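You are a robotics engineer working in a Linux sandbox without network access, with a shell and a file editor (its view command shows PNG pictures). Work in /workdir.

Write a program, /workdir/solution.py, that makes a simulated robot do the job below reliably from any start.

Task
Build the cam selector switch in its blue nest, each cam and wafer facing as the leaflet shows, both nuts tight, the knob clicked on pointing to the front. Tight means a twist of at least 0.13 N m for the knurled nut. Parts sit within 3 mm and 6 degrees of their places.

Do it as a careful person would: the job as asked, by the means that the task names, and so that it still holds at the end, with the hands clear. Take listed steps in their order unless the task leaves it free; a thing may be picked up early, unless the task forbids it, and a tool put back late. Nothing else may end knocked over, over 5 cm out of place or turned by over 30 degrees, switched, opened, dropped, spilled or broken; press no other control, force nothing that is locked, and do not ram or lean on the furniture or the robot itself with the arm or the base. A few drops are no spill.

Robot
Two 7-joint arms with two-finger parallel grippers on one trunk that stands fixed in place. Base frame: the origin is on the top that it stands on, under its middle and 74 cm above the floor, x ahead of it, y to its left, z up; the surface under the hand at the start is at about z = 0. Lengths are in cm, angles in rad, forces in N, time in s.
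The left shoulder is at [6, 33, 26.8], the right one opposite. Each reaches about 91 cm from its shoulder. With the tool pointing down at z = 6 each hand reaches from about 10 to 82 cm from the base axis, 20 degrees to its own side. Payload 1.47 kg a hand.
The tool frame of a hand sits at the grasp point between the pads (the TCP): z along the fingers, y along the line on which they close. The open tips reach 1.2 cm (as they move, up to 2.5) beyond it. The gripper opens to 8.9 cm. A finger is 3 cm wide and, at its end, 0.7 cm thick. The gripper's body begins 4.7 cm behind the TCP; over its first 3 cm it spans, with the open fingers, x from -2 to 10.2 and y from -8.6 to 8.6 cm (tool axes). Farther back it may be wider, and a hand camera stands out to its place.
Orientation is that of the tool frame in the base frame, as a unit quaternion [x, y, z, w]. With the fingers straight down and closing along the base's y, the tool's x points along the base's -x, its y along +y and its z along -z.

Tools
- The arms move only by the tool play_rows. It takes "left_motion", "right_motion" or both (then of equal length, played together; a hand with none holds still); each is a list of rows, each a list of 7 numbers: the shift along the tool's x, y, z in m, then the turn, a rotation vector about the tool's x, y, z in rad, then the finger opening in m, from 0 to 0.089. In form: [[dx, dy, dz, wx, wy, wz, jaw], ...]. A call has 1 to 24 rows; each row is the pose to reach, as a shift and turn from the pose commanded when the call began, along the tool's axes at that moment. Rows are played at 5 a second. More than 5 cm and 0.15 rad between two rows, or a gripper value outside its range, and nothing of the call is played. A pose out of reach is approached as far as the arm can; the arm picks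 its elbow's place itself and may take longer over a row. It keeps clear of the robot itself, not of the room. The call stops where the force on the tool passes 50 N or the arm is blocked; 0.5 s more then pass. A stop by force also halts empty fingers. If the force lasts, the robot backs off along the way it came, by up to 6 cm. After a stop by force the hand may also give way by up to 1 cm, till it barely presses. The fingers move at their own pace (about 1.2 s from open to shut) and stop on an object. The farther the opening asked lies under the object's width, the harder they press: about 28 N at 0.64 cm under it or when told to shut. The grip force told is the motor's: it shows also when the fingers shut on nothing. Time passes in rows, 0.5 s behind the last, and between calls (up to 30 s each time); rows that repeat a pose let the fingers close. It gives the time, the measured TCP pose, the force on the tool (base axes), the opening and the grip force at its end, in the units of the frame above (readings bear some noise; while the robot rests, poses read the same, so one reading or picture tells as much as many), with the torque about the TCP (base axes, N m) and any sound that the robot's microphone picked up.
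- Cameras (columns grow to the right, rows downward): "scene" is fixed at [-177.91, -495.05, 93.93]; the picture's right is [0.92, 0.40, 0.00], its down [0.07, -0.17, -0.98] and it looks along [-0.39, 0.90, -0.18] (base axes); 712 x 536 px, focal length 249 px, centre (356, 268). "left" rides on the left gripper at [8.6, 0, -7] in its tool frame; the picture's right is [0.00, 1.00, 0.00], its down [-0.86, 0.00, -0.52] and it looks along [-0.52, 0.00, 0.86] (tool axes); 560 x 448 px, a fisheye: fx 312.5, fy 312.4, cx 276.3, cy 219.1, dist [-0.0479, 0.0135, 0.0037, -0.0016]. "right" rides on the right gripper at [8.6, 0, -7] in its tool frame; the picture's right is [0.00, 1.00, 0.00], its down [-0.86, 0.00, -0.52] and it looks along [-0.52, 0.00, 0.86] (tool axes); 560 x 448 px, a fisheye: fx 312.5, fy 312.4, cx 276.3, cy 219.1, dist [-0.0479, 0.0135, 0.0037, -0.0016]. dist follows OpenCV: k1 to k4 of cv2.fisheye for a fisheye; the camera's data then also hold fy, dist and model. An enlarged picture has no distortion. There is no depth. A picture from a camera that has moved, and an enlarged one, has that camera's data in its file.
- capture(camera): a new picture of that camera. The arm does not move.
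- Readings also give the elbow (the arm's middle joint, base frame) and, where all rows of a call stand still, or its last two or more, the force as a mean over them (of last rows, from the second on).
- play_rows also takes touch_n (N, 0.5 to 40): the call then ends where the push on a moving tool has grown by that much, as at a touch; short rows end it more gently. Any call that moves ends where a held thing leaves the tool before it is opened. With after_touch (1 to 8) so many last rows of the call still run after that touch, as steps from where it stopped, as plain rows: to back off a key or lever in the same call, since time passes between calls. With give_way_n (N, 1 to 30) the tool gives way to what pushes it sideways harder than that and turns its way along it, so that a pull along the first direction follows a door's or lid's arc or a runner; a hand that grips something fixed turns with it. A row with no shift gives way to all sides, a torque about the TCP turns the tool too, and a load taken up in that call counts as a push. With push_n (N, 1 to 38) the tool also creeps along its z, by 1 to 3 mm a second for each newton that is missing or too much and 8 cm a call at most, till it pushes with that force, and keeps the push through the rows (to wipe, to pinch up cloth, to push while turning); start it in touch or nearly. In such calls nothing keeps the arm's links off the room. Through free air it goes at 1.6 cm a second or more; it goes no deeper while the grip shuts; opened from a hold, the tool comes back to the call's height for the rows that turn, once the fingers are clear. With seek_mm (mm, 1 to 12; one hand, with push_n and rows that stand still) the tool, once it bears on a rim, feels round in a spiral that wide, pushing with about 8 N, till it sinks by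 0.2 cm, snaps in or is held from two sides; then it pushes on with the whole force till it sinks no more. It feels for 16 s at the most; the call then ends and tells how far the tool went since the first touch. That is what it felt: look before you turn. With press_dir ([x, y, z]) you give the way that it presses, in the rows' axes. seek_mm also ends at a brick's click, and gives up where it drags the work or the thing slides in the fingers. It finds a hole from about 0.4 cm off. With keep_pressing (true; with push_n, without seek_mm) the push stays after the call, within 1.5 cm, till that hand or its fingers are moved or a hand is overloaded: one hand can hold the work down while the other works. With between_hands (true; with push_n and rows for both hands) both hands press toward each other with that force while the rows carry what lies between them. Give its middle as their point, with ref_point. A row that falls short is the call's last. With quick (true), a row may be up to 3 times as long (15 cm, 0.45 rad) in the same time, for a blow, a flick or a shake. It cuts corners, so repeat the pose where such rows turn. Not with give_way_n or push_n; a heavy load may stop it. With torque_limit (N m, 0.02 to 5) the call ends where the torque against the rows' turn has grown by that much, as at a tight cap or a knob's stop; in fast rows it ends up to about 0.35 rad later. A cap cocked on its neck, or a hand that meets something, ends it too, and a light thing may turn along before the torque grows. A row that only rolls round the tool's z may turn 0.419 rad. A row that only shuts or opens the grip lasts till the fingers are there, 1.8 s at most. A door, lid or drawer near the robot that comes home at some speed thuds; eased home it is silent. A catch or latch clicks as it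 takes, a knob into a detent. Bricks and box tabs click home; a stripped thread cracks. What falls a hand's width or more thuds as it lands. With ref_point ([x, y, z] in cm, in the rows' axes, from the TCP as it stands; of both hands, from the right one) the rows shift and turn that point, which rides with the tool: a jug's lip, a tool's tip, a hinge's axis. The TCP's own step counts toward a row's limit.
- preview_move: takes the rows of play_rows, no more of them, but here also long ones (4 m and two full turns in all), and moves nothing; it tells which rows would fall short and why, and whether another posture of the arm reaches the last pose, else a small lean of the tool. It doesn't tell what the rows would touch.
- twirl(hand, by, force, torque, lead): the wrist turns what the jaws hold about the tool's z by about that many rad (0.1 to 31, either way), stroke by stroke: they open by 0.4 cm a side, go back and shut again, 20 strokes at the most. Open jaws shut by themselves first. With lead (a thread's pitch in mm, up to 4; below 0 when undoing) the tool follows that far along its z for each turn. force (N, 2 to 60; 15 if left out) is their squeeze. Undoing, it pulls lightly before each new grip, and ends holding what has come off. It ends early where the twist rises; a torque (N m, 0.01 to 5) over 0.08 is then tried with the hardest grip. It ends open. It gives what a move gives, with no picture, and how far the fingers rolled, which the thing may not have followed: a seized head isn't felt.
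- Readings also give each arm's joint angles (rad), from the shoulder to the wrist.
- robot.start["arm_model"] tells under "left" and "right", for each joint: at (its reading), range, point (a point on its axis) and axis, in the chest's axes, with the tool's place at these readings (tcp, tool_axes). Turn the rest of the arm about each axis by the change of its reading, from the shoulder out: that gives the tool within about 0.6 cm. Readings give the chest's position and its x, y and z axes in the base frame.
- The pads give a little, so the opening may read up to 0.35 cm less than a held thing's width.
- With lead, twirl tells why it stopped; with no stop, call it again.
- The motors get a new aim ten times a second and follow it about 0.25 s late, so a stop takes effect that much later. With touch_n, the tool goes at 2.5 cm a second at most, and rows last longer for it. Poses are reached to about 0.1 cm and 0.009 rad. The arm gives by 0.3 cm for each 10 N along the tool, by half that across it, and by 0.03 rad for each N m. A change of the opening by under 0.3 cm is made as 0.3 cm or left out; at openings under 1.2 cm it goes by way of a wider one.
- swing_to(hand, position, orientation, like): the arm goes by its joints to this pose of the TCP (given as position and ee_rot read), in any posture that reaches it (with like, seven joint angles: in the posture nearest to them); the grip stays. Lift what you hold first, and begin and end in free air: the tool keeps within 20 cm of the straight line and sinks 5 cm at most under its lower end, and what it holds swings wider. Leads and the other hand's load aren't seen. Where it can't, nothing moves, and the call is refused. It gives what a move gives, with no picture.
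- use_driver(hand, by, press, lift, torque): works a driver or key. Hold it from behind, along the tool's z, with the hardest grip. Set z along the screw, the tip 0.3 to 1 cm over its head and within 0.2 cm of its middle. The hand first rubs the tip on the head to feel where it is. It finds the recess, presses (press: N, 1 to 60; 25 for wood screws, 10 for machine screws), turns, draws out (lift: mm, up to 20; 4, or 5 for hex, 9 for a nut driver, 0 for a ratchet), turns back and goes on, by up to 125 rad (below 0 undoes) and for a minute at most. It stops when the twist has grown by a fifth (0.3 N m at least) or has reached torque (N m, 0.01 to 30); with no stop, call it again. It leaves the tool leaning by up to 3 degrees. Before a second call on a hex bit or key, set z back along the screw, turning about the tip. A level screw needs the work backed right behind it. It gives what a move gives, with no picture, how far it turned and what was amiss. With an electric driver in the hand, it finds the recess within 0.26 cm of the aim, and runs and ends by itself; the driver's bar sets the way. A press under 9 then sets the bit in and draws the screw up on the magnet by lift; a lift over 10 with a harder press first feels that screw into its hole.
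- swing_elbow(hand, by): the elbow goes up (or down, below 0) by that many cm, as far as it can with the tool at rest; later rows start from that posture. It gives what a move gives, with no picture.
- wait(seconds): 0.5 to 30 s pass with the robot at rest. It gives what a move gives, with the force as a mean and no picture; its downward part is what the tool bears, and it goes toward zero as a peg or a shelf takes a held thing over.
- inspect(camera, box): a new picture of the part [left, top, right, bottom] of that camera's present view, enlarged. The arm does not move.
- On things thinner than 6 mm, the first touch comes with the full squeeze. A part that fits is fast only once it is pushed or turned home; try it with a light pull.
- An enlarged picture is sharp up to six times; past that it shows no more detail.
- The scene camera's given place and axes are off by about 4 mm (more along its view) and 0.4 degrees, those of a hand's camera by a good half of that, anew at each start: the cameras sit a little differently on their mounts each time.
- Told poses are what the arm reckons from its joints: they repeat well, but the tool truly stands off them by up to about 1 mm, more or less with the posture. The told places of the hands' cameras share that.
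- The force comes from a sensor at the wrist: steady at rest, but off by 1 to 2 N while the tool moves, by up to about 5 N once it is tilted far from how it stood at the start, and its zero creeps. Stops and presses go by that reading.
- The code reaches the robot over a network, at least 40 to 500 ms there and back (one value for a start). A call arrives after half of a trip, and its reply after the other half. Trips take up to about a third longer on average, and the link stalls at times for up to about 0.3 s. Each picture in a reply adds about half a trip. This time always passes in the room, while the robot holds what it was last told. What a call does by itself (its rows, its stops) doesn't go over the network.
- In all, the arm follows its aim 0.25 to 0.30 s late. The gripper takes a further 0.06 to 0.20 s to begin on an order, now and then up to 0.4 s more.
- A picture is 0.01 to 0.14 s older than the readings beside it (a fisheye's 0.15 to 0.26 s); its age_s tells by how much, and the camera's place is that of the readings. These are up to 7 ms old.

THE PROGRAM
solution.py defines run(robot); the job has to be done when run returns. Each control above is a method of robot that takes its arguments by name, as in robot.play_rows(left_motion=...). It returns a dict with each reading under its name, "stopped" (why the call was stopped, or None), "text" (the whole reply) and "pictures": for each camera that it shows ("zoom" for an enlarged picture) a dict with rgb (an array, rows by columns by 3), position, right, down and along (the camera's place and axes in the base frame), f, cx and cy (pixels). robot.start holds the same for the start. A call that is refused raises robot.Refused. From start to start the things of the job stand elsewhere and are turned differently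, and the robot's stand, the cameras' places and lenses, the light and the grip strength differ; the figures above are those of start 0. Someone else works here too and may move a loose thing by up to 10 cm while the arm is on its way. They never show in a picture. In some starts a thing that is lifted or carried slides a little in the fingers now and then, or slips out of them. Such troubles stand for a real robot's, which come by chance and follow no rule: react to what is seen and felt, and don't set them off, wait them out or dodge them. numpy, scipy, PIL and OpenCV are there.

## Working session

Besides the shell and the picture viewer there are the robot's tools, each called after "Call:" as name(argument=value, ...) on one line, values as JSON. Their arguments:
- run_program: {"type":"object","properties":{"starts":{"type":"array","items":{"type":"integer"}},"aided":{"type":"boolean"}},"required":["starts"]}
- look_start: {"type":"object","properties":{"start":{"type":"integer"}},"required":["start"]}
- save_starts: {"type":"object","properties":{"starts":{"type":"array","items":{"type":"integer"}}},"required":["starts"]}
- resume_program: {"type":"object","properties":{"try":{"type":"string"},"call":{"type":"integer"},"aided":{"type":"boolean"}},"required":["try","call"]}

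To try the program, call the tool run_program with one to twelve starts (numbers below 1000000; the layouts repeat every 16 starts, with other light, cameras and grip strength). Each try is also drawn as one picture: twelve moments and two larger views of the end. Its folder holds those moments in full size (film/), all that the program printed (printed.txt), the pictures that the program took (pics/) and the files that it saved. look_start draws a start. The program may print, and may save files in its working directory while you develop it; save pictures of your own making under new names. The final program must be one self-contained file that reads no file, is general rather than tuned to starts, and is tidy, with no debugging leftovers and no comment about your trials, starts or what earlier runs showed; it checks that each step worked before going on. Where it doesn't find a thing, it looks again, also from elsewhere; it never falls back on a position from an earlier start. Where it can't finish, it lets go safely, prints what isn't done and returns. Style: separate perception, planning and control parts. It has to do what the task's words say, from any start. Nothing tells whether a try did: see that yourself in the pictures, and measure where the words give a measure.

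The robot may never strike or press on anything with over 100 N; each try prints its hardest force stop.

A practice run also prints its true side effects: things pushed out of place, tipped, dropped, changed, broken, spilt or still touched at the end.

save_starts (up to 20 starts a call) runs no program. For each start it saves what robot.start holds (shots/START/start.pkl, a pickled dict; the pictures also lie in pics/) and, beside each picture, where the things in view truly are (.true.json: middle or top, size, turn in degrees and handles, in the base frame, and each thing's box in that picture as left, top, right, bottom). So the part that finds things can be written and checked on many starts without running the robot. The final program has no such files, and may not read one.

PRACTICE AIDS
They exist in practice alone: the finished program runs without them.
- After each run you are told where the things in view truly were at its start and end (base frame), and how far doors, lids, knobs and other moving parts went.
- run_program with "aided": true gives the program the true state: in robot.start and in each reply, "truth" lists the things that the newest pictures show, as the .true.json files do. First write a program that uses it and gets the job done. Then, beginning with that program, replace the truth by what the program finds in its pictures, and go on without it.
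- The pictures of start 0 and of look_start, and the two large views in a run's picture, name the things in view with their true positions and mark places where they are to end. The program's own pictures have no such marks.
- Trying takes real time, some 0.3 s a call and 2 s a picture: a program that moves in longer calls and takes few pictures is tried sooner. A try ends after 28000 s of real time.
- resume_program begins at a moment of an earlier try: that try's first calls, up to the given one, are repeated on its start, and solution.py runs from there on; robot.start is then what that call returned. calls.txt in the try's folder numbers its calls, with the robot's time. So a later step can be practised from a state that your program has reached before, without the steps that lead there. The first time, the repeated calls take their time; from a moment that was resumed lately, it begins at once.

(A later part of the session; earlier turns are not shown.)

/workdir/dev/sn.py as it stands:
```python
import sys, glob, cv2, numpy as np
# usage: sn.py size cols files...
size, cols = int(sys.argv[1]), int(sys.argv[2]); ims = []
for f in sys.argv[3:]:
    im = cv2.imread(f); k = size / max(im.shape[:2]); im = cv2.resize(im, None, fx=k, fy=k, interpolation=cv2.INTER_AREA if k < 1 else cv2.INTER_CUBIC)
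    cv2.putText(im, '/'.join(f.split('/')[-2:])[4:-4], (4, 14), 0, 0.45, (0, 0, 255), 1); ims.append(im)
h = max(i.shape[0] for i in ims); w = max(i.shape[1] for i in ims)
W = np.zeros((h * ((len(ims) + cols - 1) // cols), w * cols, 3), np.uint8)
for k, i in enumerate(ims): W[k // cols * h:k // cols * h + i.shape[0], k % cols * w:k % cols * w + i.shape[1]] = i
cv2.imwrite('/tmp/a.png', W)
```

Call:
run_program(starts=[80,81,82,83,85,87,88,89,91,92])

```text
start 80: the program ran to its end; ended at 664 s after 345 calls; force stops 0; side effects: none; picture: runs/030_start80/film.png
truly, at the start (base frame, cm): oven thermostat middle [14.8, -2.4, 5.1], turned -31.0 degrees; red switch cam middle [31.9, -17.7, 0.5], turned 26.0 degrees; contact wafer middle [15.1, 20.1, 0.5], turned -85.0 degrees; yellow switch cam middle [35.0, -32.6, 0.5], turned -46.0 degrees; contact wafer middle [41.6, 20.5, 0.5], turned -60.0 degrees; blue switch cam middle [19.3, -32.1, 0.5], turned -85.0 degrees; contact wafer middle [25.4, 42.2, 0.5], turned -139.0 degrees; green switch cam middle [30.4, -26.4, 0.5], turned -168.0 degrees; contact wafer middle [44.8, 40.4, 0.5], turned -109.0 degrees; selector front plate middle [29.9, 13.3, 0.7], turned 180.0 degrees; knurled nut middle [21.5, -13.0, 0.6], turned -128.0 degrees; knurled nut middle [44.2, -19.5, 0.6], turned -96.0 degrees; selector knob middle [25.1, -43.4, 1.0], turned 48.0 degrees; selector switch leaflet middle [60.2, -8.8, 13.3], turned -90.0 degrees
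truly, at the end (base frame, cm): oven thermostat middle [30.7, -3.0, 6.3], turned -89.0 degrees; red switch cam middle [30.2, -3.0, 4.6], turned -179.0 degrees; contact wafer middle [15.1, 20.1, 0.5], turned -85.0 degrees; yellow switch cam middle [32.9, -20.0, 1.0], turned 67.0 degrees; contact wafer middle [30.0, -3.1, 4.6], turned -90.0 degrees; blue switch cam middle [19.3, -32.1, 0.5], turned -85.0 degrees; contact wafer middle [25.4, 42.2, 0.5], turned -139.0 degrees; green switch cam middle [30.4, -26.4, 0.5], turned -168.0 degrees; contact wafer middle [44.8, 40.4, 0.5], turned -109.0 degrees; selector front plate middle [29.9, 13.3, 0.7], turned 180.0 degrees; knurled nut middle [21.5, -13.0, 0.6], turned -128.0 degrees; knurled nut middle [44.2, -19.5, 0.6], turned -96.0 degrees; selector knob middle [25.1, -43.4, 1.0], turned 48.0 degrees
DBG slipped base [30.520 -3.050 13.890 | yaw -90.08 tilt 0.00 0.16] t 137
DBG base seated 140 s
DBG slipped red cam [30.840 -8.410 15.510 | yaw -146.06 tilt 0.22 0.07] t 183
Trying again: the red cam slipped out of the fingers.
DBG red cam seated 248 s
DBG slipped wafer [34.140 4.480 15.480 | yaw -79.86 tilt -0.01 0.16] t 267
Trying again: the wafer slipped out of the fingers.
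DBG wafer seated 313 s
DBG slipped yellow cam [32.740 -18.310 6.090 | yaw 168.75 tilt 0.22 -0.14] t 337
Trying again: the yellow cam slipped out of the fingers.
Trying again: the yellow cam needs another grasp.
Trying again: the yellow cam is out of reach.
Trying again: the yellow cam needs another grasp.
Trying again: the yellow cam is out of reach.
Trying again: the yellow cam is not where it was seen.
Trying again: the yellow cam is not where it was seen.
Trying again: the yellow cam is out of reach.
Trying again: the yellow cam needs another grasp.
Trying again: the yellow cam is out of reach.
Trying again: the yellow cam is not where it was seen.
Trying again: the yellow cam is not where it was seen.
Not finished: the yellow cam could not be built in. Still to go on: yellow cam, wafer, blue cam, wafer, green cam, wafer, plate, nut, nut, knob.

start 81: the program ran to its end; ended at 1497 s after 719 calls; force stops 0; side effects: none; picture: runs/030_start81/film.png
truly, at the start (base frame, cm): oven thermostat middle [13.9, -7.8, 5.1], turned -141.0 degrees; red switch cam middle [20.7, -24.2, 0.5], turned -13.0 degrees; contact wafer middle [24.0, 7.6, 0.5], turned -95.0 degrees; yellow switch cam middle [33.4, -43.8, 0.5], turned 171.0 degrees; contact wafer middle [34.2, 6.3, 0.5], turned -101.0 degrees; blue switch cam middle [13.2, -45.5, 0.5], turned -79.0 degrees; contact wafer middle [22.1, 20.2, 0.5], turned -113.0 degrees; green switch cam middle [27.5, -41.1, 0.5], turned 52.0 degrees; contact wafer middle [37.3, 23.2, 0.5], turned -82.0 degrees; selector front plate middle [42.4, -16.9, 0.7], turned -68.0 degrees; knurled nut middle [34.4, -25.7, 0.6], turned -108.0 degrees; knurled nut middle [26.4, -35.1, 0.6], turned -128.0 degrees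; selector knob middle [41.0, -53.7, 1.0], turned -118.0 degrees; selector switch leaflet middle [59.8, -20.7, 13.3], turned -94.0 degrees
truly, at the end (base frame, cm): oven thermostat middle [10.1, -3.9, 2.0], turned -120.0 degrees; red switch cam middle [20.7, -24.2, 0.5], turned -13.0 degrees; contact wafer middle [24.0, 7.6, 0.5], turned -95.0 degrees; yellow switch cam middle [33.4, -43.8, 0.5], turned 171.0 degrees; contact wafer middle [34.2, 6.3, 0.5], turned -101.0 degrees; blue switch cam middle [13.2, -45.5, 0.5], turned -79.0 degrees; contact wafer middle [22.1, 20.2, 0.5], turned -113.0 degrees; green switch cam middle [27.5, -41.1, 0.5], turned 52.0 degrees; contact wafer middle [37.3, 23.2, 0.5], turned -82.0 degrees; selector front plate middle [42.4, -16.9, 0.7], turned -68.0 degrees; knurled nut middle [34.4, -25.7, 0.6], turned -108.0 degrees; knurled nut middle [26.4, -35.1, 0.6], turned -128.0 degrees; selector knob middle [41.0, -53.7, 1.0], turned -118.0 degrees
DBG slipped base [23.410 -10.790 13.970 | yaw -111.35 tilt 0.06 -0.09] t 146
Trying again: the base slipped out of the fingers.
Trying again: the base is not where it was seen.
Trying again: the base is not where it was seen.
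Trying again: the base is not where it was seen.
Trying again: the base is not where it was seen.
Trying again: the base is not where it was seen.
Trying again: the base is not where it was seen.
Trying again: the base is not where it was seen.
Trying again: the base is not where it was seen.
Trying again: the base is not where it was seen.
Trying again: the base is not where it was seen.
Trying again: the base is not where it was seen.
Not finished: the base could not be built in. Still to go on: base, red cam, wafer, yellow cam, wafer, blue cam, wafer, green cam, wafer, plate, nut, nut, knob.

start 82: the program ran to its end; ended at 1729 s after 981 calls; force stops 0; side effects: none; picture: runs/030_start82/film.png
truly, at the start (base frame, cm): oven thermostat middle [30.6, -2.1, 5.1], turned 80.0 degrees; red switch cam middle [15.1, -32.4, 0.5], turned -84.0 degrees; contact wafer middle [13.4, 4.2, 0.5], turned -171.0 degrees; yellow switch cam middle [37.8, -41.4, 0.5], turned 5.0 degrees; contact wafer middle [32.7, 11.6, 0.5], turned -115.0 degrees; blue switch cam middle [16.9, -38.4, 0.5], turned -56.0 degrees; contact wafer middle [18.8, 19.9, 0.5], turned -107.0 degrees; green switch cam middle [19.8, -44.0, 0.5], turned -82.0 degrees; contact wafer middle [51.3, 22.1, 0.5], turned -49.0 degrees; selector front plate middle [14.4, -17.0, 0.7], turned -105.0 degrees; knurled nut middle [42.7, -26.8, 0.6], turned -58.0 degrees; knurled nut middle [35.9, -33.7, 0.6], turned -64.0 degrees; selector knob middle [18.3, -62.0, 1.0], turned 64.0 degrees; selector switch leaflet middle [60.1, -24.7, 13.3], turned -92.0 degrees
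truly, at the end (base frame, cm): oven thermostat middle [30.7, -18.0, 6.3], turned -92.0 degrees; contact wafer middle [30.0, -18.0, 4.6], turned -92.0 degrees; contact wafer middle [30.0, -18.0, 5.7], turned -92.0 degrees; contact wafer middle [30.0, -18.0, 6.8], turned -92.0 degrees; contact wafer middle [30.0, -17.9, 7.9], turned -92.0 degrees; selector front plate middle [30.5, -18.0, 9.2], turned -92.0 degrees; knurled nut middle [30.3, -21.3, 9.3], turned -54.0 degrees; knurled nut middle [30.6, -14.7, 9.3], turned 9.0 degrees; selector knob middle [18.3, -62.0, 1.0], turned 64.0 degrees
18.15 tilt -0.12 0.20] t 404
Trying again: the yellow cam slipped out of the fingers.
DBG yellow cam seated 453 s
DBG slipped wafer [32.700 5.110 5.930 | yaw -109.38 tilt -0.07 0.09] t 476
Trying again: the wafer slipped out of the fingers.
DBG wafer seated 531 s
DBG slipped blue cam [22.550 -43.840 6.350 | yaw 131.16 tilt 21.33 -24.46] t 556
Trying again: the blue cam slipped out of the fingers.
DBG blue cam seated 638 s
DBG slipped wafer [26.600 -4.170 11.720 | yaw 173.54 tilt 11.25 -1.09] t 662
Trying again: the wafer slipped out of the fingers.
DBG wafer seated 717 s
DBG slipped green cam [26.530 -48.010 6.300 | yaw 122.37 tilt 12.07 -19.07] t 743
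Trying again: the green cam slipped out of the fingers.
DBG green cam seated 795 s
DBG slipped wafer [48.390 16.050 5.940 | yaw -55.18 tilt 0.00 0.26] t 826
Trying again: the wafer slipped out of the fingers.
DBG wafer seated 888 s
DBG slipped plate [22.100 -17.120 15.630 | yaw -97.82 tilt 1.72 11.04] t 922
Trying again: the plate slipped out of the fingers.
DBG plate seated 970 s
DBG slipped nut [34.310 -18.600 15.710 | yaw -118.41 tilt -0.06 0.10] t 1003
Trying again: the nut slipped out of the fingers.
Trying again: the nut is not on its stud.
DBG caught nut 1.17 [0. 0.]
DBG caught nut 1.20 [-0.09  0.  ]
DBG caught nut 1.18 [0.09 0.  ]
DBG caught nut 1.18 [0.    0.063]
DBG caught nut 1.19 [ 0.    -0.063]
DBG caught nut 1.22 [0. 0.]
DBG caught nut 1.20 [-0.16  0.  ]
DBG caught nut 1.21 [0.16 0.  ]
DBG caught nut 1.22 [0.    0.112]
DBG caught nut 1.21 [ 0.    -0.112]
Trying again: the nut did not go on.
DBG caught nut 1.13 [0. 0.]
DBG caught nut 1.15 [-0.09  0.  ]
DBG caught nut 1.13 [0.09 0.  ]
DBG caught nut 1.11 [0.    0.063]
DBG caught nut 1.13 [ 0.    -0.063]
DBG caught nut 1.14 [0. 0.]
DBG caught nut 1.16 [-0.16  0.  ]
DBG caught nut 1.15 [0.16 0.  ]
DBG caught nut 1.15 [0.    0.112]
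DBG caught nut 1.17 [ 0.    -0.112]
Trying again: the nut did not go on.
DBG caught nut 1.18 [0. 0.]
DBG caught nut 1.23 [-0.09  0.  ]
DBG caught nut 1.09 [0.09 0.  ]
DBG caught nut 1.20 [0.    0.063]
DBG caught nut 1.11 [ 0.    -0.063]
DBG caught nut 1.19 [0. 0.]
DBG caught nut 1.19 [-0.16  0.  ]
DBG tight 10 [0.17 0.18 0.19 0.2 ]
DBG nut seated 1368 s
DBG slipped nut [30.370 -16.710 15.630 | yaw 70.46 tilt 0.07 -0.09] t 1439
Trying again: the nut slipped out of the fingers.
Trying again: the nut is not on its stud.
Trying again: the nut is not where it was seen.
Not finished: no nut was found. Still to go on: nut, knob.

start 83: the program ran to its end; ended at 1264 s after 773 calls; force stops 0; side effects: none; picture: runs/030_start83/film.png
truly, at the start (base frame, cm): oven thermostat middle [18.5, -6.3, 5.1], turned 55.0 degrees; red switch cam middle [14.4, -28.1, 0.5], turned -38.0 degrees; contact wafer middle [19.1, 6.0, 0.5], turned 117.0 degrees; yellow switch cam middle [40.5, -43.1, 0.5], turned -36.0 degrees; contact wafer middle [30.8, 10.0, 0.5], turned -102.0 degrees; blue switch cam middle [14.8, -35.6, 0.5], turned 83.0 degrees; contact wafer middle [13.7, 18.3, 0.5], turned 51.0 degrees; green switch cam middle [22.3, -39.0, 0.5], turned 104.0 degrees; contact wafer middle [53.4, 22.7, 0.5], turned -120.0 degrees; selector front plate middle [36.4, -2.7, 1.3], turned 83.0 degrees; knurled nut middle [21.7, -24.2, 0.6], turned -91.0 degrees; knurled nut middle [29.6, -32.0, 0.6], turned -127.0 degrees; selector knob middle [41.4, -49.9, 1.0], turned 76.0 degrees; selector switch leaflet middle [59.2, -23.2, 13.3], turned -84.0 degrees
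truly, at the end (base frame, cm): oven thermostat middle [30.7, -13.1, 6.3], turned -90.0 degrees; red switch cam middle [30.1, -13.0, 4.6], turned 173.0 degrees; contact wafer middle [28.7, -11.2, 4.8], turned -95.0 degrees; yellow switch cam middle [40.5, -43.1, 0.5], turned -36.0 degrees; contact wafer middle [35.5, 10.5, 0.5], turned -90.0 degrees; blue switch cam middle [14.8, -35.6, 0.5], turned 83.0 degrees; contact wafer middle [13.7, 18.3, 0.5], turned 51.0 degrees; green switch cam middle [22.3, -39.0, 0.5], turned 104.0 degrees; contact wafer middle [53.4, 22.7, 0.5], turned -120.0 degrees; selector front plate middle [36.4, -2.7, 1.3], turned 83.0 degrees; knurled nut middle [21.7, -24.2, 0.6], turned -91.0 degrees; knurled nut middle [29.6, -32.0, 0.6], turned -127.0 degrees; selector knob middle [41.4, -49.9, 1.0], turned 76.0 degrees
gain: the wafer did not go on.
DBG caught wafer 2.26 [0. 0.]
DBG caught wafer 2.24 [-0.09  0.  ]
DBG caught wafer 2.23 [0.09 0.  ]
DBG caught wafer 2.26 [0.    0.063]
DBG caught wafer 2.25 [ 0.    -0.063]
DBG caught wafer 5.63 [0. 0.]
DBG caught wafer 5.72 [-0.16  0.  ]
DBG caught wafer 2.26 [0.16 0.  ]
DBG caught wafer 2.26 [0.    0.112]
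DBG caught wafer 2.27 [ 0.    -0.112]
Trying again: the wafer did not go on.
DBG caught wafer 2.25 [0. 0.]
DBG caught wafer 2.27 [-0.09  0.  ]
DBG caught wafer 2.27 [0.09 0.  ]
DBG caught wafer 2.26 [0.    0.063]
DBG caught wafer 2.26 [ 0.    -0.063]
DBG caught wafer 2.19 [0. 0.]
DBG caught wafer 2.30 [-0.16  0.  ]
DBG caught wafer 2.22 [0.16 0.  ]
DBG caught wafer 2.24 [0.    0.112]
DBG caught wafer 2.23 [ 0.    -0.112]
Trying again: the wafer did not go on.
DBG caught wafer 2.27 [0. 0.]
DBG caught wafer 2.24 [-0.09  0.  ]
DBG caught wafer 2.26 [0.09 0.  ]
DBG caught wafer 2.25 [0.    0.063]
DBG caught wafer 2.27 [ 0.    -0.063]
DBG caught wafer 2.24 [0. 0.]
DBG caught wafer 2.26 [-0.16  0.  ]
DBG caught wafer 2.22 [0.16 0.  ]
DBG caught wafer 2.26 [0.    0.112]
DBG caught wafer 2.24 [ 0.    -0.112]
Trying again: the wafer did not go on.
DBG caught wafer 2.25 [0. 0.]
DBG caught wafer 2.26 [-0.09  0.  ]
DBG caught wafer 2.25 [0.09 0.  ]
DBG caught wafer 2.27 [0.    0.063]
DBG caught wafer 2.25 [ 0.    -0.063]
DBG caught wafer 2.28 [0. 0.]
DBG caught wafer 2.39 [-0.16  0.  ]
DBG caught wafer 2.27 [0.16 0.  ]
DBG caught wafer 2.26 [0.    0.112]
DBG caught wafer 2.27 [ 0.    -0.112]
Trying again: the wafer did not go on.
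DBG caught wafer 2.26 [0. 0.]
DBG caught wafer 2.34 [-0.09  0.  ]
DBG caught wafer 2.26 [0.09 0.  ]
DBG caught wafer 2.28 [0.    0.063]
DBG caught wafer 2.24 [ 0.    -0.063]
DBG caught wafer 2.24 [0. 0.]
DBG caught wafer 2.36 [-0.16  0.  ]
DBG caught wafer 2.21 [0.16 0.  ]
DBG caught wafer 2.27 [0.    0.112]
DBG caught wafer 2.26 [ 0.    -0.112]
Trying again: the wafer did not go on.
DBG caught wafer 2.26 [0. 0.]
DBG caught wafer 2.29 [-0.09  0.  ]
DBG caught wafer 2.24 [0.09 0.  ]
DBG caught wafer 2.26 [0.    0.063]
DBG caught wafer 2.25 [ 0.    -0.063]
DBG caught wafer 2.28 [0. 0.]
DBG caught wafer 2.34 [-0.16  0.  ]
DBG caught wafer 2.26 [0.16 0.  ]
DBG caught wafer 2.27 [0.    0.112]
DBG caught wafer 2.27 [ 0.    -0.112]
Trying again: the wafer did not go on.
Not finished: the wafer could not be built in. Still to go on: wafer, yellow cam, wafer, blue cam, wafer, green cam, wafer, plate, nut, nut, knob.

start 85: the program ran to its end; ended at 944 s after 535 calls; force stops 0; side effects: none; picture: runs/030_start85/film.png
truly, at the start (base frame, cm): oven thermostat middle [46.8, 19.5, 5.1], turned 132.0 degrees; red switch cam middle [15.9, -30.1, 0.5], turned -68.0 degrees; contact wafer middle [19.7, 12.2, 0.5], turned -113.0 degrees; yellow switch cam middle [24.8, -28.3, 0.5], turned -39.0 degrees; contact wafer middle [34.4, 25.0, 0.5], turned -101.0 degrees; blue switch cam middle [11.7, -23.9, 0.5], turned -137.0 degrees; contact wafer middle [25.8, 37.2, 0.5], turned -101.0 degrees; green switch cam middle [29.4, -22.6, 0.5], turned 37.0 degrees; contact wafer middle [45.6, 36.1, 0.5], turned -122.0 degrees; selector front plate middle [38.8, -33.6, 0.7], turned 73.0 degrees; knurled nut middle [36.8, -13.3, 0.6], turned 35.0 degrees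; knurled nut middle [41.2, -10.8, 0.6], turned -121.0 degrees; selector knob middle [38.7, -42.3, 1.0], turned 46.0 degrees; selector switch leaflet middle [56.8, -13.1, 13.3], turned -88.0 degrees
truly, at the end (base frame, cm): oven thermostat middle [30.7, -3.0, 6.3], turned -90.0 degrees; red switch cam middle [30.1, -3.1, 4.6], turned 179.0 degrees; contact wafer middle [30.0, -3.1, 4.6], turned -90.0 degrees; yellow switch cam middle [30.5, -2.7, 5.7], turned 90.0 degrees; contact wafer middle [30.0, -3.0, 5.7], turned -90.0 degrees; blue switch cam middle [22.9, -23.7, 1.0], turned -136.0 degrees; green switch cam middle [31.7, -29.8, 0.5], turned 39.0 degrees; selector front plate middle [38.8, -33.6, 0.7], turned 73.0 degrees; knurled nut middle [36.8, -13.3, 0.6], turned 35.0 degrees; knurled nut middle [41.2, -10.8, 0.6], turned -121.0 degrees; selector knob middle [38.7, -42.3, 1.0], turned 46.0 degrees
DBG slipped base [38.270 7.770 13.860 | yaw -155.51 tilt 0.34 0.07] t 135
Trying again: the base slipped out of the fingers.
DBG base seated 175 s
DBG slipped red cam [29.060 -25.160 6.310 | yaw -130.42 tilt 17.94 21.00] t 195
Trying again: the red cam slipped out of the fingers.
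Trying again: the red cam is not where it was seen.
DBG slipped red cam [32.830 -30.040 5.810 | yaw -149.48 tilt 4.83 2.74] t 332
Trying again: the red cam slipped out of the fingers.
DBG red cam seated 394 s
DBG slipped wafer [23.910 6.440 15.500 | yaw -104.70 tilt 0.16 -0.02] t 425
Trying again: the wafer slipped out of the fingers.
DBG wafer seated 470 s
DBG slipped yellow cam [29.680 -5.470 15.890 | yaw -86.18 tilt -0.20 6.15] t 503
Trying again: the yellow cam slipped out of the fingers.
DBG yellow cam seated 552 s
DBG slipped wafer [30.980 -0.090 15.550 | yaw -91.46 tilt -0.08 0.08] t 573
Trying again: the wafer slipped out of the fingers.
DBG wafer seated 631 s
DBG slipped blue cam [27.280 -22.460 6.350 | yaw -133.06 tilt 18.69 19.98] t 661
Trying again: the blue cam slipped out of the fingers.
Trying again: the blue cam is not where it was seen.
Trying again: the fingers did not get round the blue cam.
Trying again: the blue cam is not where it was seen.
Trying again: the blue cam is not where it was seen.
Trying again: the blue cam needs another grasp.
Trying again: the blue cam is not where it was seen.
Trying again: the fingers did not get round the blue cam.
Trying again: the fingers did not get round the blue cam.
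Trying again: the blue cam needs another grasp.
Trying again: the blue cam is not where it was seen.
Trying again: the blue cam is out of reach.
Not finished: the blue cam could not be built in. Still to go on: blue cam, wafer, green cam, wafer, plate, nut, nut, knob.

start 87: the program ran to its end; ended at 1230 s after 778 calls; force stops 0; side effects: none; picture: runs/030_start87/film.png
truly, at the start (base frame, cm): oven thermostat middle [27.3, -1.2, 5.1], turned -120.0 degrees; red switch cam middle [19.0, -43.6, 0.5], turned -69.0 degrees; contact wafer middle [15.7, 3.9, 0.5], turned -93.0 degrees; yellow switch cam middle [36.5, -53.3, 0.5], turned -49.0 degrees; contact wafer middle [40.1, 6.7, 0.5], turned 1.0 degrees; blue switch cam middle [20.1, -50.6, 0.5], turned -66.0 degrees; contact wafer middle [27.6, 13.6, 0.5], turned -124.0 degrees; green switch cam middle [42.7, -41.2, 0.5], turned 45.0 degrees; contact wafer middle [43.4, 18.9, 0.5], turned -122.0 degrees; selector front plate middle [18.6, -59.2, 0.7], turned 52.0 degrees; knurled nut middle [30.5, -35.0, 0.6], turned -98.0 degrees; knurled nut middle [34.9, -33.1, 0.6], turned -69.0 degrees; selector knob middle [35.3, -64.6, 1.0], turned 151.0 degrees; selector switch leaflet middle [58.1, -20.7, 13.3], turned -86.0 degrees
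truly, at the end (base frame, cm): oven thermostat middle [30.7, -18.0, 6.3], turned -90.0 degrees; red switch cam middle [30.2, -18.1, 4.6], turned -175.0 degrees; contact wafer middle [30.0, -18.0, 4.6], turned -90.0 degrees; yellow switch cam middle [30.6, -17.7, 5.7], turned 90.0 degrees; contact wafer middle [30.1, -18.0, 5.7], turned -90.0 degrees; blue switch cam middle [24.0, -51.8, 1.0], turned -17.0 degrees; contact wafer middle [27.6, 13.6, 0.5], turned -124.0 degrees; green switch cam middle [42.7, -41.2, 0.5], turned 45.0 degrees; contact wafer middle [43.4, 18.9, 0.5], turned -122.0 degrees; selector front plate middle [18.6, -59.2, 0.7], turned 52.0 degrees; knurled nut middle [30.5, -35.0, 0.6], turned -98.0 degrees; knurled nut middle [34.9, -33.1, 0.6], turned -69.0 degrees; selector knob middle [35.3, -64.6, 1.0], turned 151.0 degrees
DBG slipped base [30.070 -16.250 13.860 | yaw -93.08 tilt -0.08 0.08] t 125
Trying again: the base slipped out of the fingers.
DBG base seated 166 s
DBG slipped red cam [24.380 -45.280 6.260 | yaw 141.50 tilt 17.69 -14.02] t 192
Trying again: the red cam slipped out of the fingers.
DBG red cam seated 241 s
DBG slipped wafer [29.780 -16.850 15.470 | yaw -90.16 tilt 0.24 -0.24] t 262
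Trying again: the wafer slipped out of the fingers.
DBG wafer seated 316 s
DBG slipped yellow cam [31.970 -27.200 15.710 | yaw 118.51 tilt 0.20 -0.12] t 345
Trying again: the yellow cam slipped out of the fingers.
DBG yellow cam seated 397 s
DBG slipped wafer [35.500 -4.760 10.030 | yaw -42.31 tilt 0.15 0.07] t 418
Trying again: the wafer slipped out of the fingers.
DBG wafer seated 461 s
DBG slipped blue cam [29.280 -23.030 15.700 | yaw 177.12 tilt 11.39 -0.63] t 484
Trying again: the blue cam slipped out of the fingers.
Trying again: the blue cam is not where it was seen.
Trying again: the blue cam is not where it was seen.
Trying again: the blue cam is not where it was seen.
Trying again: the blue cam is not where it was seen.
Trying again: the blue cam is not where it was seen.
Trying again: the blue cam is not where it was seen.
Trying again: the blue cam is not where it was seen.
Trying again: the blue cam is not where it was seen.
Trying again: the blue cam is not where it was seen.
Trying again: the blue cam is not where it was seen.
Trying again: the blue cam is not where it was seen.
Not finished: the blue cam could not be built in. Still to go on: blue cam, wafer, green cam, wafer, plate, nut, nut, knob.

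start 88: the program ran to its end; ended at 948 s after 491 calls; force stops 0; side effects: none; picture: runs/030_start88/film.png
truly, at the start (base frame, cm): oven thermostat middle [10.0, -17.9, 5.1], turned 17.0 degrees; red switch cam middle [16.8, -39.0, 0.5], turned -55.0 degrees; contact wafer middle [13.8, 4.6, 0.5], turned -73.0 degrees; yellow switch cam middle [32.9, -40.9, 0.5], turned -22.0 degrees; contact wafer middle [28.5, 6.1, 0.5], turned -130.0 degrees; blue switch cam middle [22.2, -49.8, 0.5], turned -123.0 degrees; contact wafer middle [15.9, 15.2, 0.5], turned 163.0 degrees; green switch cam middle [35.0, -46.0, 0.5], turned 97.0 degrees; contact wafer middle [34.9, 19.9, 0.5], turned -119.0 degrees; selector front plate middle [38.1, -54.3, 0.7], turned -42.0 degrees; knurled nut middle [25.2, -29.0, 0.6], turned -153.0 degrees; knurled nut middle [33.3, -35.7, 0.6], turned -118.0 degrees; selector knob middle [25.4, -56.4, 1.0], turned -107.0 degrees; selector switch leaflet middle [51.8, -12.8, 13.3], turned -104.0 degrees
truly, at the end (base frame, cm): oven thermostat middle [25.7, -18.0, 6.3], turned -90.0 degrees; red switch cam middle [25.1, -18.0, 4.6], turned -179.0 degrees; contact wafer middle [13.8, 4.6, 0.5], turned -73.0 degrees; yellow switch cam middle [31.8, -36.6, 1.0], turned -59.0 degrees; contact wafer middle [24.9, -18.0, 4.6], turned -90.0 degrees; blue switch cam middle [22.2, -49.8, 0.5], turned -123.0 degrees; contact wafer middle [15.9, 15.2, 0.5], turned 163.0 degrees; green switch cam middle [35.0, -46.0, 0.5], turned 97.0 degrees; contact wafer middle [34.9, 19.9, 0.5], turned -119.0 degrees; selector front plate middle [38.1, -54.3, 0.7], turned -42.0 degrees; knurled nut middle [25.2, -29.0, 0.6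], turned -153.0 degrees; knurled nut middle [33.3, -35.7, 0.6], turned -118.0 degrees; selector knob middle [25.4, -56.4, 1.0], turned -107.0 degrees
DBG slipped base [11.120 -17.790 13.470 | yaw 16.26 tilt 26.38 7.69] t 138
Trying again: the base slipped out of the fingers.
DBG slipped base [17.140 -11.740 14.200 | yaw -4.97 tilt 27.35 -2.41] t 171
Trying again: the base slipped out of the fingers.
DBG base seated 220 s
DBG slipped red cam [23.490 -43.650 6.280 | yaw 172.08 tilt 31.85 -4.51] t 247
Trying again: the red cam slipped out of the fingers.
DBG red cam seated 346 s
DBG slipped wafer [26.860 -8.050 15.490 | yaw 72.75 tilt -0.21 -0.30] t 373
Trying again: the wafer slipped out of the fingers.
DBG wafer seated 423 s
DBG slipped yellow cam [30.490 -33.660 6.230 | yaw 138.85 tilt 4.50 -3.64] t 451
Trying again: the yellow cam slipped out of the fingers.
Trying again: the yellow cam is not where it was seen.
Trying again: the yellow cam is not where it was seen.
Trying again: the yellow cam is not where it was seen.
Trying again: the yellow cam is not where it was seen.
Trying again: the yellow cam is not where it was seen.
Trying again: the yellow cam is out of reach.
Trying again: the yellow cam is not where it was seen.
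Trying again: the yellow cam is not where it was seen.
Trying again: the yellow cam needs another grasp.
Trying again: the yellow cam is out of reach.
Trying again: the yellow cam needs another grasp.
Not finished: the yellow cam could not be built in. Still to go on: yellow cam, wafer, blue cam, wafer, green cam, wafer, plate, nut, nut, knob.

start 89: the program ran to its end; ended at 1267 s after 528 calls; force stops 0; side effects: none; picture: runs/030_start89/film.png
truly, at the start (base frame, cm): oven thermostat middle [11.4, -8.5, 5.1], turned 171.0 degrees; red switch cam middle [12.9, -19.9, 0.5], turned -64.0 degrees; contact wafer middle [18.1, 23.8, 0.5], turned -100.0 degrees; yellow switch cam middle [26.9, -39.2, 0.5], turned -42.0 degrees; contact wafer middle [44.2, 26.5, 0.5], turned -45.0 degrees; blue switch cam middle [21.4, -22.4, 0.5], turned -140.0 degrees; contact wafer middle [21.5, 39.3, 0.5], turned -68.0 degrees; green switch cam middle [32.7, -28.8, 0.5], turned 59.0 degrees; contact wafer middle [33.7, 41.3, 0.5], turned -78.0 degrees; selector front plate middle [30.3, -23.4, 1.7], turned -56.0 degrees; knurled nut middle [34.6, -12.4, 0.6], turned -96.0 degrees; selector knob middle [32.9, -45.2, 1.0], turned -142.0 degrees; selector switch leaflet middle [48.4, -8.2, 13.3], turned -86.0 degrees
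truly, at the end (base frame, cm): oven thermostat middle [30.8, -3.1, 6.3], turned -90.0 degrees; red switch cam middle [30.2, -3.0, 4.6], turned 179.0 degrees; contact wafer middle [30.1, -3.1, 6.8], turned -90.0 degrees; yellow switch cam middle [30.6, -2.7, 5.7], turned 90.0 degrees; contact wafer middle [30.1, -3.1, 4.6], turned -90.0 degrees; blue switch cam middle [30.9, -3.0, 6.7], turned 0.0 degrees; green switch cam middle [35.1, -10.1, 1.0], turned 4.0 degrees; contact wafer middle [30.0, -3.1, 5.7], turned 90.0 degrees; selector front plate middle [30.3, -23.4, 1.7], turned -56.0 degrees; knurled nut middle [34.6, -12.7, 0.6], turned -95.0 degrees
DBG slipped base [27.450 -3.860 13.830 | yaw -105.85 tilt -0.05 0.25] t 156
Trying again: the base slipped out of the fingers.
DBG base seated 206 s
DBG slipped red cam [27.560 16.950 6.290 | yaw -142.10 tilt 13.45 10.37] t 235
Trying again: the red cam slipped out of the fingers.
DBG red cam seated 317 s
DBG slipped wafer [25.570 8.990 15.400 | yaw 101.70 tilt -0.20 -0.43] t 350
Trying again: the wafer slipped out of the fingers.
DBG wafer seated 408 s
DBG slipped yellow cam [28.620 -21.830 7.160 | yaw 175.28 tilt 11.25 -1.15] t 440
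Trying again: the yellow cam slipped out of the fingers.
DBG yellow cam seated 503 s
DBG slipped wafer [30.800 1.610 15.570 | yaw -89.03 tilt -0.24 0.08] t 530
Trying again: the wafer slipped out of the fingers.
DBG caught wafer 4.44 [0. 0.]
DBG wafer seated 590 s
DBG slipped blue cam [26.220 -12.060 15.180 | yaw 111.63 tilt 2.05 -5.54] t 615
Trying again: the blue cam slipped out of the fingers.
DBG blue cam seated 664 s
DBG slipped wafer [28.670 23.240 6.080 | yaw -99.87 tilt -4.69 -26.87] t 700
Trying again: the wafer slipped out of the fingers.
DBG wafer seated 753 s
DBG slipped green cam [30.370 -4.040 15.660 | yaw 127.69 tilt -0.05 0.15] t 795
Trying again: the green cam slipped out of the fingers.
Trying again: the green cam is out of reach.
Trying again: the green cam is out of reach.
Trying again: the green cam is out of reach.
Trying again: the green cam is out of reach.
Trying again: the green cam is out of reach.
Trying again: the green cam is out of reach.
Trying again: the green cam is out of reach.
Trying again: the green cam is out of reach.
Trying again: the green cam is out of reach.
Trying again: the green cam is out of reach.
Trying again: the green cam is out of reach.
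Not finished: the green cam could not be built in. Still to go on: green cam, wafer, plate, nut, nut, knob.

start 91: the program ran to its end; ended at 706 s after 363 calls; force stops 0; side effects: none; picture: runs/030_start91/film.png
truly, at the start (base frame, cm): oven thermostat middle [21.1, 3.9, 5.1], turned 52.0 degrees; red switch cam middle [19.9, -35.6, 0.5], turned -77.0 degrees; contact wafer middle [21.1, 18.8, 0.5], turned -72.0 degrees; yellow switch cam middle [37.3, -47.8, 0.5], turned -5.0 degrees; contact wafer middle [38.6, 9.6, 0.5], turned -93.0 degrees; blue switch cam middle [32.0, -50.6, 0.5], turned 60.0 degrees; contact wafer middle [21.3, 32.1, 0.5], turned -21.0 degrees; green switch cam middle [27.1, -39.8, 0.5], turned 92.0 degrees; contact wafer middle [33.8, 23.3, 0.5], turned -93.0 degrees; selector front plate middle [14.5, -17.2, 0.7], turned -85.0 degrees; knurled nut middle [34.8, -25.2, 0.6], turned 81.0 degrees; knurled nut middle [39.6, -22.4, 0.6], turned -123.0 degrees; selector knob middle [27.8, -57.3, 1.0], turned 79.0 degrees; selector switch leaflet middle [57.3, -0.9, 13.3], turned -99.0 degrees
truly, at the end (base frame, cm): oven thermostat middle [30.7, -13.0, 6.3], turned -91.0 degrees; red switch cam middle [30.2, -13.0, 4.6], turned 179.0 degrees; contact wafer middle [21.1, 18.8, 0.5], turned -72.0 degrees; yellow switch cam middle [30.6, -42.2, 1.0], turned 75.0 degrees; contact wafer middle [30.0, -13.0, 4.6], turned -91.0 degrees; blue switch cam middle [32.0, -50.6, 0.5], turned 60.0 degrees; contact wafer middle [21.3, 32.1, 0.5], turned -21.0 degrees; green switch cam middle [27.1, -39.8, 0.5], turned 92.0 degrees; contact wafer middle [33.8, 23.3, 0.5], turned -93.0 degrees; selector front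 plate middle [14.5, -17.2, 0.7], turned -85.0 degrees; knurled nut middle [34.8, -25.2, 0.6], turned 81.0 degrees; knurled nut middle [39.6, -22.4, 0.6], turned -123.0 degrees; selector knob middle [27.8, -57.3, 1.0], turned 79.0 degrees
Trying again: the left arm did not get to the nest.
DBG base seated 184 s
DBG slipped red cam [32.230 -36.080 6.320 | yaw 164.96 tilt 31.37 -8.22] t 207
Trying again: the red cam slipped out of the fingers.
DBG red cam seated 268 s
DBG slipped wafer [36.360 2.430 8.150 | yaw 87.89 tilt -0.24 -0.08] t 288
Trying again: the wafer slipped out of the fingers.
DBG wafer seated 339 s
DBG slipped yellow cam [30.840 -14.860 15.570 | yaw 114.65 tilt 0.00 0.00] t 360
Trying again: the yellow cam slipped out of the fingers.
Trying again: the yellow cam is not where it was seen.
Trying again: the yellow cam needs another grasp.
Trying again: the yellow cam is out of reach.
Trying again: the yellow cam needs another grasp.
Trying again: the yellow cam is out of reach.
Trying again: the yellow cam needs another grasp.
Trying again: the yellow cam is out of reach.
Trying again: the yellow cam is not where it was seen.
Trying again: the yellow cam needs another grasp.
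Trying again: the yellow cam is out of reach.
Trying again: the yellow cam is not where it was seen.
Not finished: the yellow cam could not be built in. Still to go on: yellow cam, wafer, blue cam, wafer, green cam, wafer, plate, nut, nut, knob.

start 92: the program ran to its end; ended at 671 s after 383 calls; force stops 0; side effects: none; picture: runs/030_start92/film.png
truly, at the start (base frame, cm): oven thermostat middle [18.0, -1.3, 5.1], turned 17.0 degrees; red switch cam middle [29.0, -21.6, 0.5], turned -104.0 degrees; contact wafer middle [21.3, 22.2, 0.5], turned -99.0 degrees; yellow switch cam middle [29.3, -39.9, 0.5], turned 19.0 degrees; contact wafer middle [36.3, 16.1, 0.5], turned 40.0 degrees; blue switch cam middle [18.4, -38.6, 0.5], turned -94.0 degrees; contact wafer middle [22.1, 40.1, 0.5], turned 7.0 degrees; green switch cam middle [29.3, -32.6, 0.5], turned -7.0 degrees; contact wafer middle [33.4, 35.0, 0.5], turned -112.0 degrees; selector front plate middle [15.1, -19.1, 0.7], turned 144.0 degrees; knurled nut middle [39.5, -9.4, 0.6], turned -20.0 degrees; knurled nut middle [37.9, -17.0, 0.6], turned -75.0 degrees; selector knob middle [33.4, -46.4, 1.0], turned -115.0 degrees; selector switch leaflet middle [58.2, -10.0, 13.3], turned -96.0 degrees
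truly, at the end (base frame, cm): oven thermostat middle [30.7, -3.0, 6.3], turned -90.0 degrees; red switch cam middle [30.1, -3.0, 4.6], turned 180.0 degrees; contact wafer middle [21.3, 22.2, 0.5], turned -99.0 degrees; yellow switch cam middle [29.5, -19.1, 1.0], turned 83.0 degrees; contact wafer middle [30.0, -3.0, 4.6], turned -90.0 degrees; blue switch cam middle [18.4, -38.6, 0.5], turned -94.0 degrees; contact wafer middle [22.1, 40.1, 0.5], turned 7.0 degrees; green switch cam middle [29.3, -32.6, 0.5], turned -7.0 degrees; contact wafer middle [33.4, 35.0, 0.5], turned -112.0 degrees; selector front plate middle [15.1, -19.1, 0.7], turned 144.0 degrees; knurled nut middle [34.5, -24.2, 0.6], turned 162.0 degrees; knurled nut middle [37.9, -17.0, 0.6], turned -75.0 degrees; selector knob middle [33.4, -46.4, 1.0], turned -115.0 degrees
Trying again: the left arm did not get to the nest.
DBG slid base [ 0.632  0.094 -1.372  0.009  0.016  0.009] 0.97
DBG caught base 1.22 [0. 0.]
DBG base seated 178 s
DBG slipped red cam [29.460 -15.810 6.180 | yaw 124.00 tilt 3.06 -4.74] t 201
Trying again: the red cam slipped out of the fingers.
DBG red cam seated 291 s
DBG slipped wafer [34.250 10.260 9.970 | yaw 179.43 tilt 0.23 -0.12] t 311
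Trying again: the wafer slipped out of the fingers.
Trying again: the fingers did not get round the wafer.
DBG wafer seated 380 s
DBG slipped yellow cam [30.140 -14.500 11.500 | yaw -142.73 tilt 4.41 3.06] t 402
Trying again: the yellow cam slipped out of the fingers.
Trying again: the yellow cam is not where it was seen.
DBG slid yellow cam [ 0.596 -0.066 -0.42  -0.038 -0.069  0.193] 0.58
DBG slid yellow cam [ 0.373 -0.04  -0.101 -0.037 -0.094  0.128] 0.58
DBG slid yellow cam [ 0.37  -0.042 -0.101 -0.055 -0.091  0.182] 0.55
DBG slid yellow cam [ 0.161  0.124 -0.004  0.011 -0.031  0.053] 0.50
Trying again: the yellow cam could not be lined up.
DBG slid yellow cam [ 0.26  -0.044 -0.037 -0.016 -0.06  -0.045] 0.55
Trying again: the yellow cam needs another grasp.
Trying again: the yellow cam is out of reach.
Trying again: the yellow cam needs another grasp.
Trying again: the yellow cam is out of reach.
Trying again: the yellow cam needs another grasp.
Trying again: the yellow cam is out of reach.
Trying again: the yellow cam needs another grasp.
Trying again: the yellow cam is out of reach.
Trying again: the yellow cam needs another grasp.
Not finished: the yellow cam could not be built in. Still to go on: yellow cam, wafer, blue cam, wafer, green cam, wafer, plate, nut, nut, knob.
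```

```bash
cd /workdir; f() { awk -v pat="$2" -v n="$3" '/^PICK/{on=($0 ~ pat)} on && /snap s.*_pick/{c++; if(c==n){print d"/"$2".jpg"}}' d=runs/030_start$1 runs/030_start$1/log.txt; }
grep -E "PICK wafer|lying" runs/030_start89/log.txt | grep -A1 "PICK wafer" | cut -c1-110; grep -E "PICK nut|lying|TROUBLE" runs/030_start82/log.txt | sed -n '/PICK nut/,$p' | cut -c1-110
python3 dev/sn.py 390 4 $(f 89 "PICK wafer" 3) $(f 89 "PICK wafer" 4) $(f 82 "PICK nut" 2) $(f 82 "PICK nut" 3) $(f 82 "PICK nut" 7) $(f 80 "PICK yellow" 2) $(f 81 "PICK base" 2) $(f 85 "PICK blue" 2)
```

```text
PICK wafer left [44.690 26.869 -0.166 | yaw -45.25 tilt 0.00 0.00] hold [0.000 0.000 2.683 | yaw 180.00 tilt 0
  lying [44.564 26.800 -0.016 | yaw -45.20 tilt 0.00 0.00] share 0.98
PICK wafer left [25.356 9.777 -0.060 | yaw -72.62 tilt 0.00 0.00] hold [0.000 0.000 2.683 | yaw 0.00 tilt 0.00
  lying [25.315 9.701 -0.019 | yaw -72.51 tilt 0.00 0.00] share 0.99
--
PICK wafer left [34.260 41.529 -0.105 | yaw -77.76 tilt 0.00 0.00] hold [0.000 0.000 2.683 | yaw 0.00 tilt 0.0
  lying [34.223 41.388 0.015 | yaw -77.71 tilt 0.00 0.00] share 0.98
PICK wafer left [24.525 6.758 -0.042 | yaw 12.10 tilt 0.00 0.00] hold [0.000 0.000 1.873 | yaw -90.00 tilt 0.0
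  lying [24.455 6.740 -0.001 | yaw 12.13 tilt 0.00 0.00] share 0.99
--
PICK wafer right [18.675 23.733 -0.026 | yaw -99.86 tilt 0.00 0.00] hold [0.700 0.000 2.923 | yaw 0.00 tilt 27
  lying [18.567 23.616 0.003 | yaw -99.93 tilt 0.00 0.00] share 0.98
PICK wafer right [26.741 24.067 -0.021 | yaw -103.64 tilt 0.00 0.00] hold [0.000 0.000 1.873 | yaw -90.00 tilt
  lying [26.661 24.070 0.019 | yaw -103.70 tilt 0.00 0.00] share 1.00
PICK nut right [42.611 -26.828 -0.007 | yaw 0.00 tilt 0.00 0.00] hold [0.000 0.000 2.850 | yaw 180.00 tilt 0.0
  lying [42.654 -26.874 0.024 | yaw 0.00 tilt 0.00 0.00] share 1.00
TROUBLE the nut slipped out of the fingers
PICK nut right [38.405 -19.331 -0.016 | yaw 0.00 tilt 0.00 0.00] hold [0.000 0.000 2.850 | yaw 180.00 tilt 0.0
  lying [38.610 -19.362 -0.019 | yaw 0.00 tilt 0.00 0.00] share 0.97
TROUBLE the nut is not on its stud
PICK nut right [35.786 -33.660 -0.016 | yaw 0.00 tilt 0.00 0.00] hold [0.000 0.000 2.850 | yaw 180.00 tilt 0.0
  lying [35.852 -33.678 0.024 | yaw 0.00 tilt 0.00 0.00] share 0.99
TROUBLE the nut did not go on
PICK nut right [31.461 -0.006 0.111 | yaw 89.54 tilt 0.39 -0.18] hold [0.000 0.000 2.850 | yaw 0.00 tilt 0.00 
  lying [31.483 -0.112 0.019 | yaw 89.54 tilt 0.00 0.00] share 1.00
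TROUBLE the nut did not go on
PICK nut right [30.142 0.143 1.251 | yaw 88.99 tilt -0.10 0.18] hold [0.000 0.000 2.850 | yaw 0.00 tilt 0.00 0
  lying [30.131 0.046 1.351 | yaw 89.00 tilt 0.22 4.45] share 1.00
PICK nut left [30.081 0.388 -0.019 | yaw 0.00 tilt 0.00 0.00] hold [0.000 0.000 2.850 | yaw 0.00 tilt 0.00 0.0
  lying [29.924 0.406 -0.001 | yaw 0.00 tilt 0.00 0.00] share 0.96
TROUBLE the nut slipped out of the fingers
PICK nut left [30.957 -2.431 -0.013 | yaw 0.00 tilt 0.00 0.00] hold [0.000 0.000 2.850 | yaw 0.00 tilt 0.00 0.
  lying [30.858 -2.352 -0.004 | yaw 0.00 tilt 0.00 0.00] share 0.94
TROUBLE the nut is not on its stud
PICK nut left [16.914 56.767 1.517 | yaw 0.00 tilt -0.64 -10.50] hold [0.450 0.779 2.850 | yaw 60.00 tilt 0.00
  lying [17.044 56.875 1.708 | yaw -0.13 tilt 0.64 -12.36] share 0.60
TROUBLE the nut is not where it was seen
```

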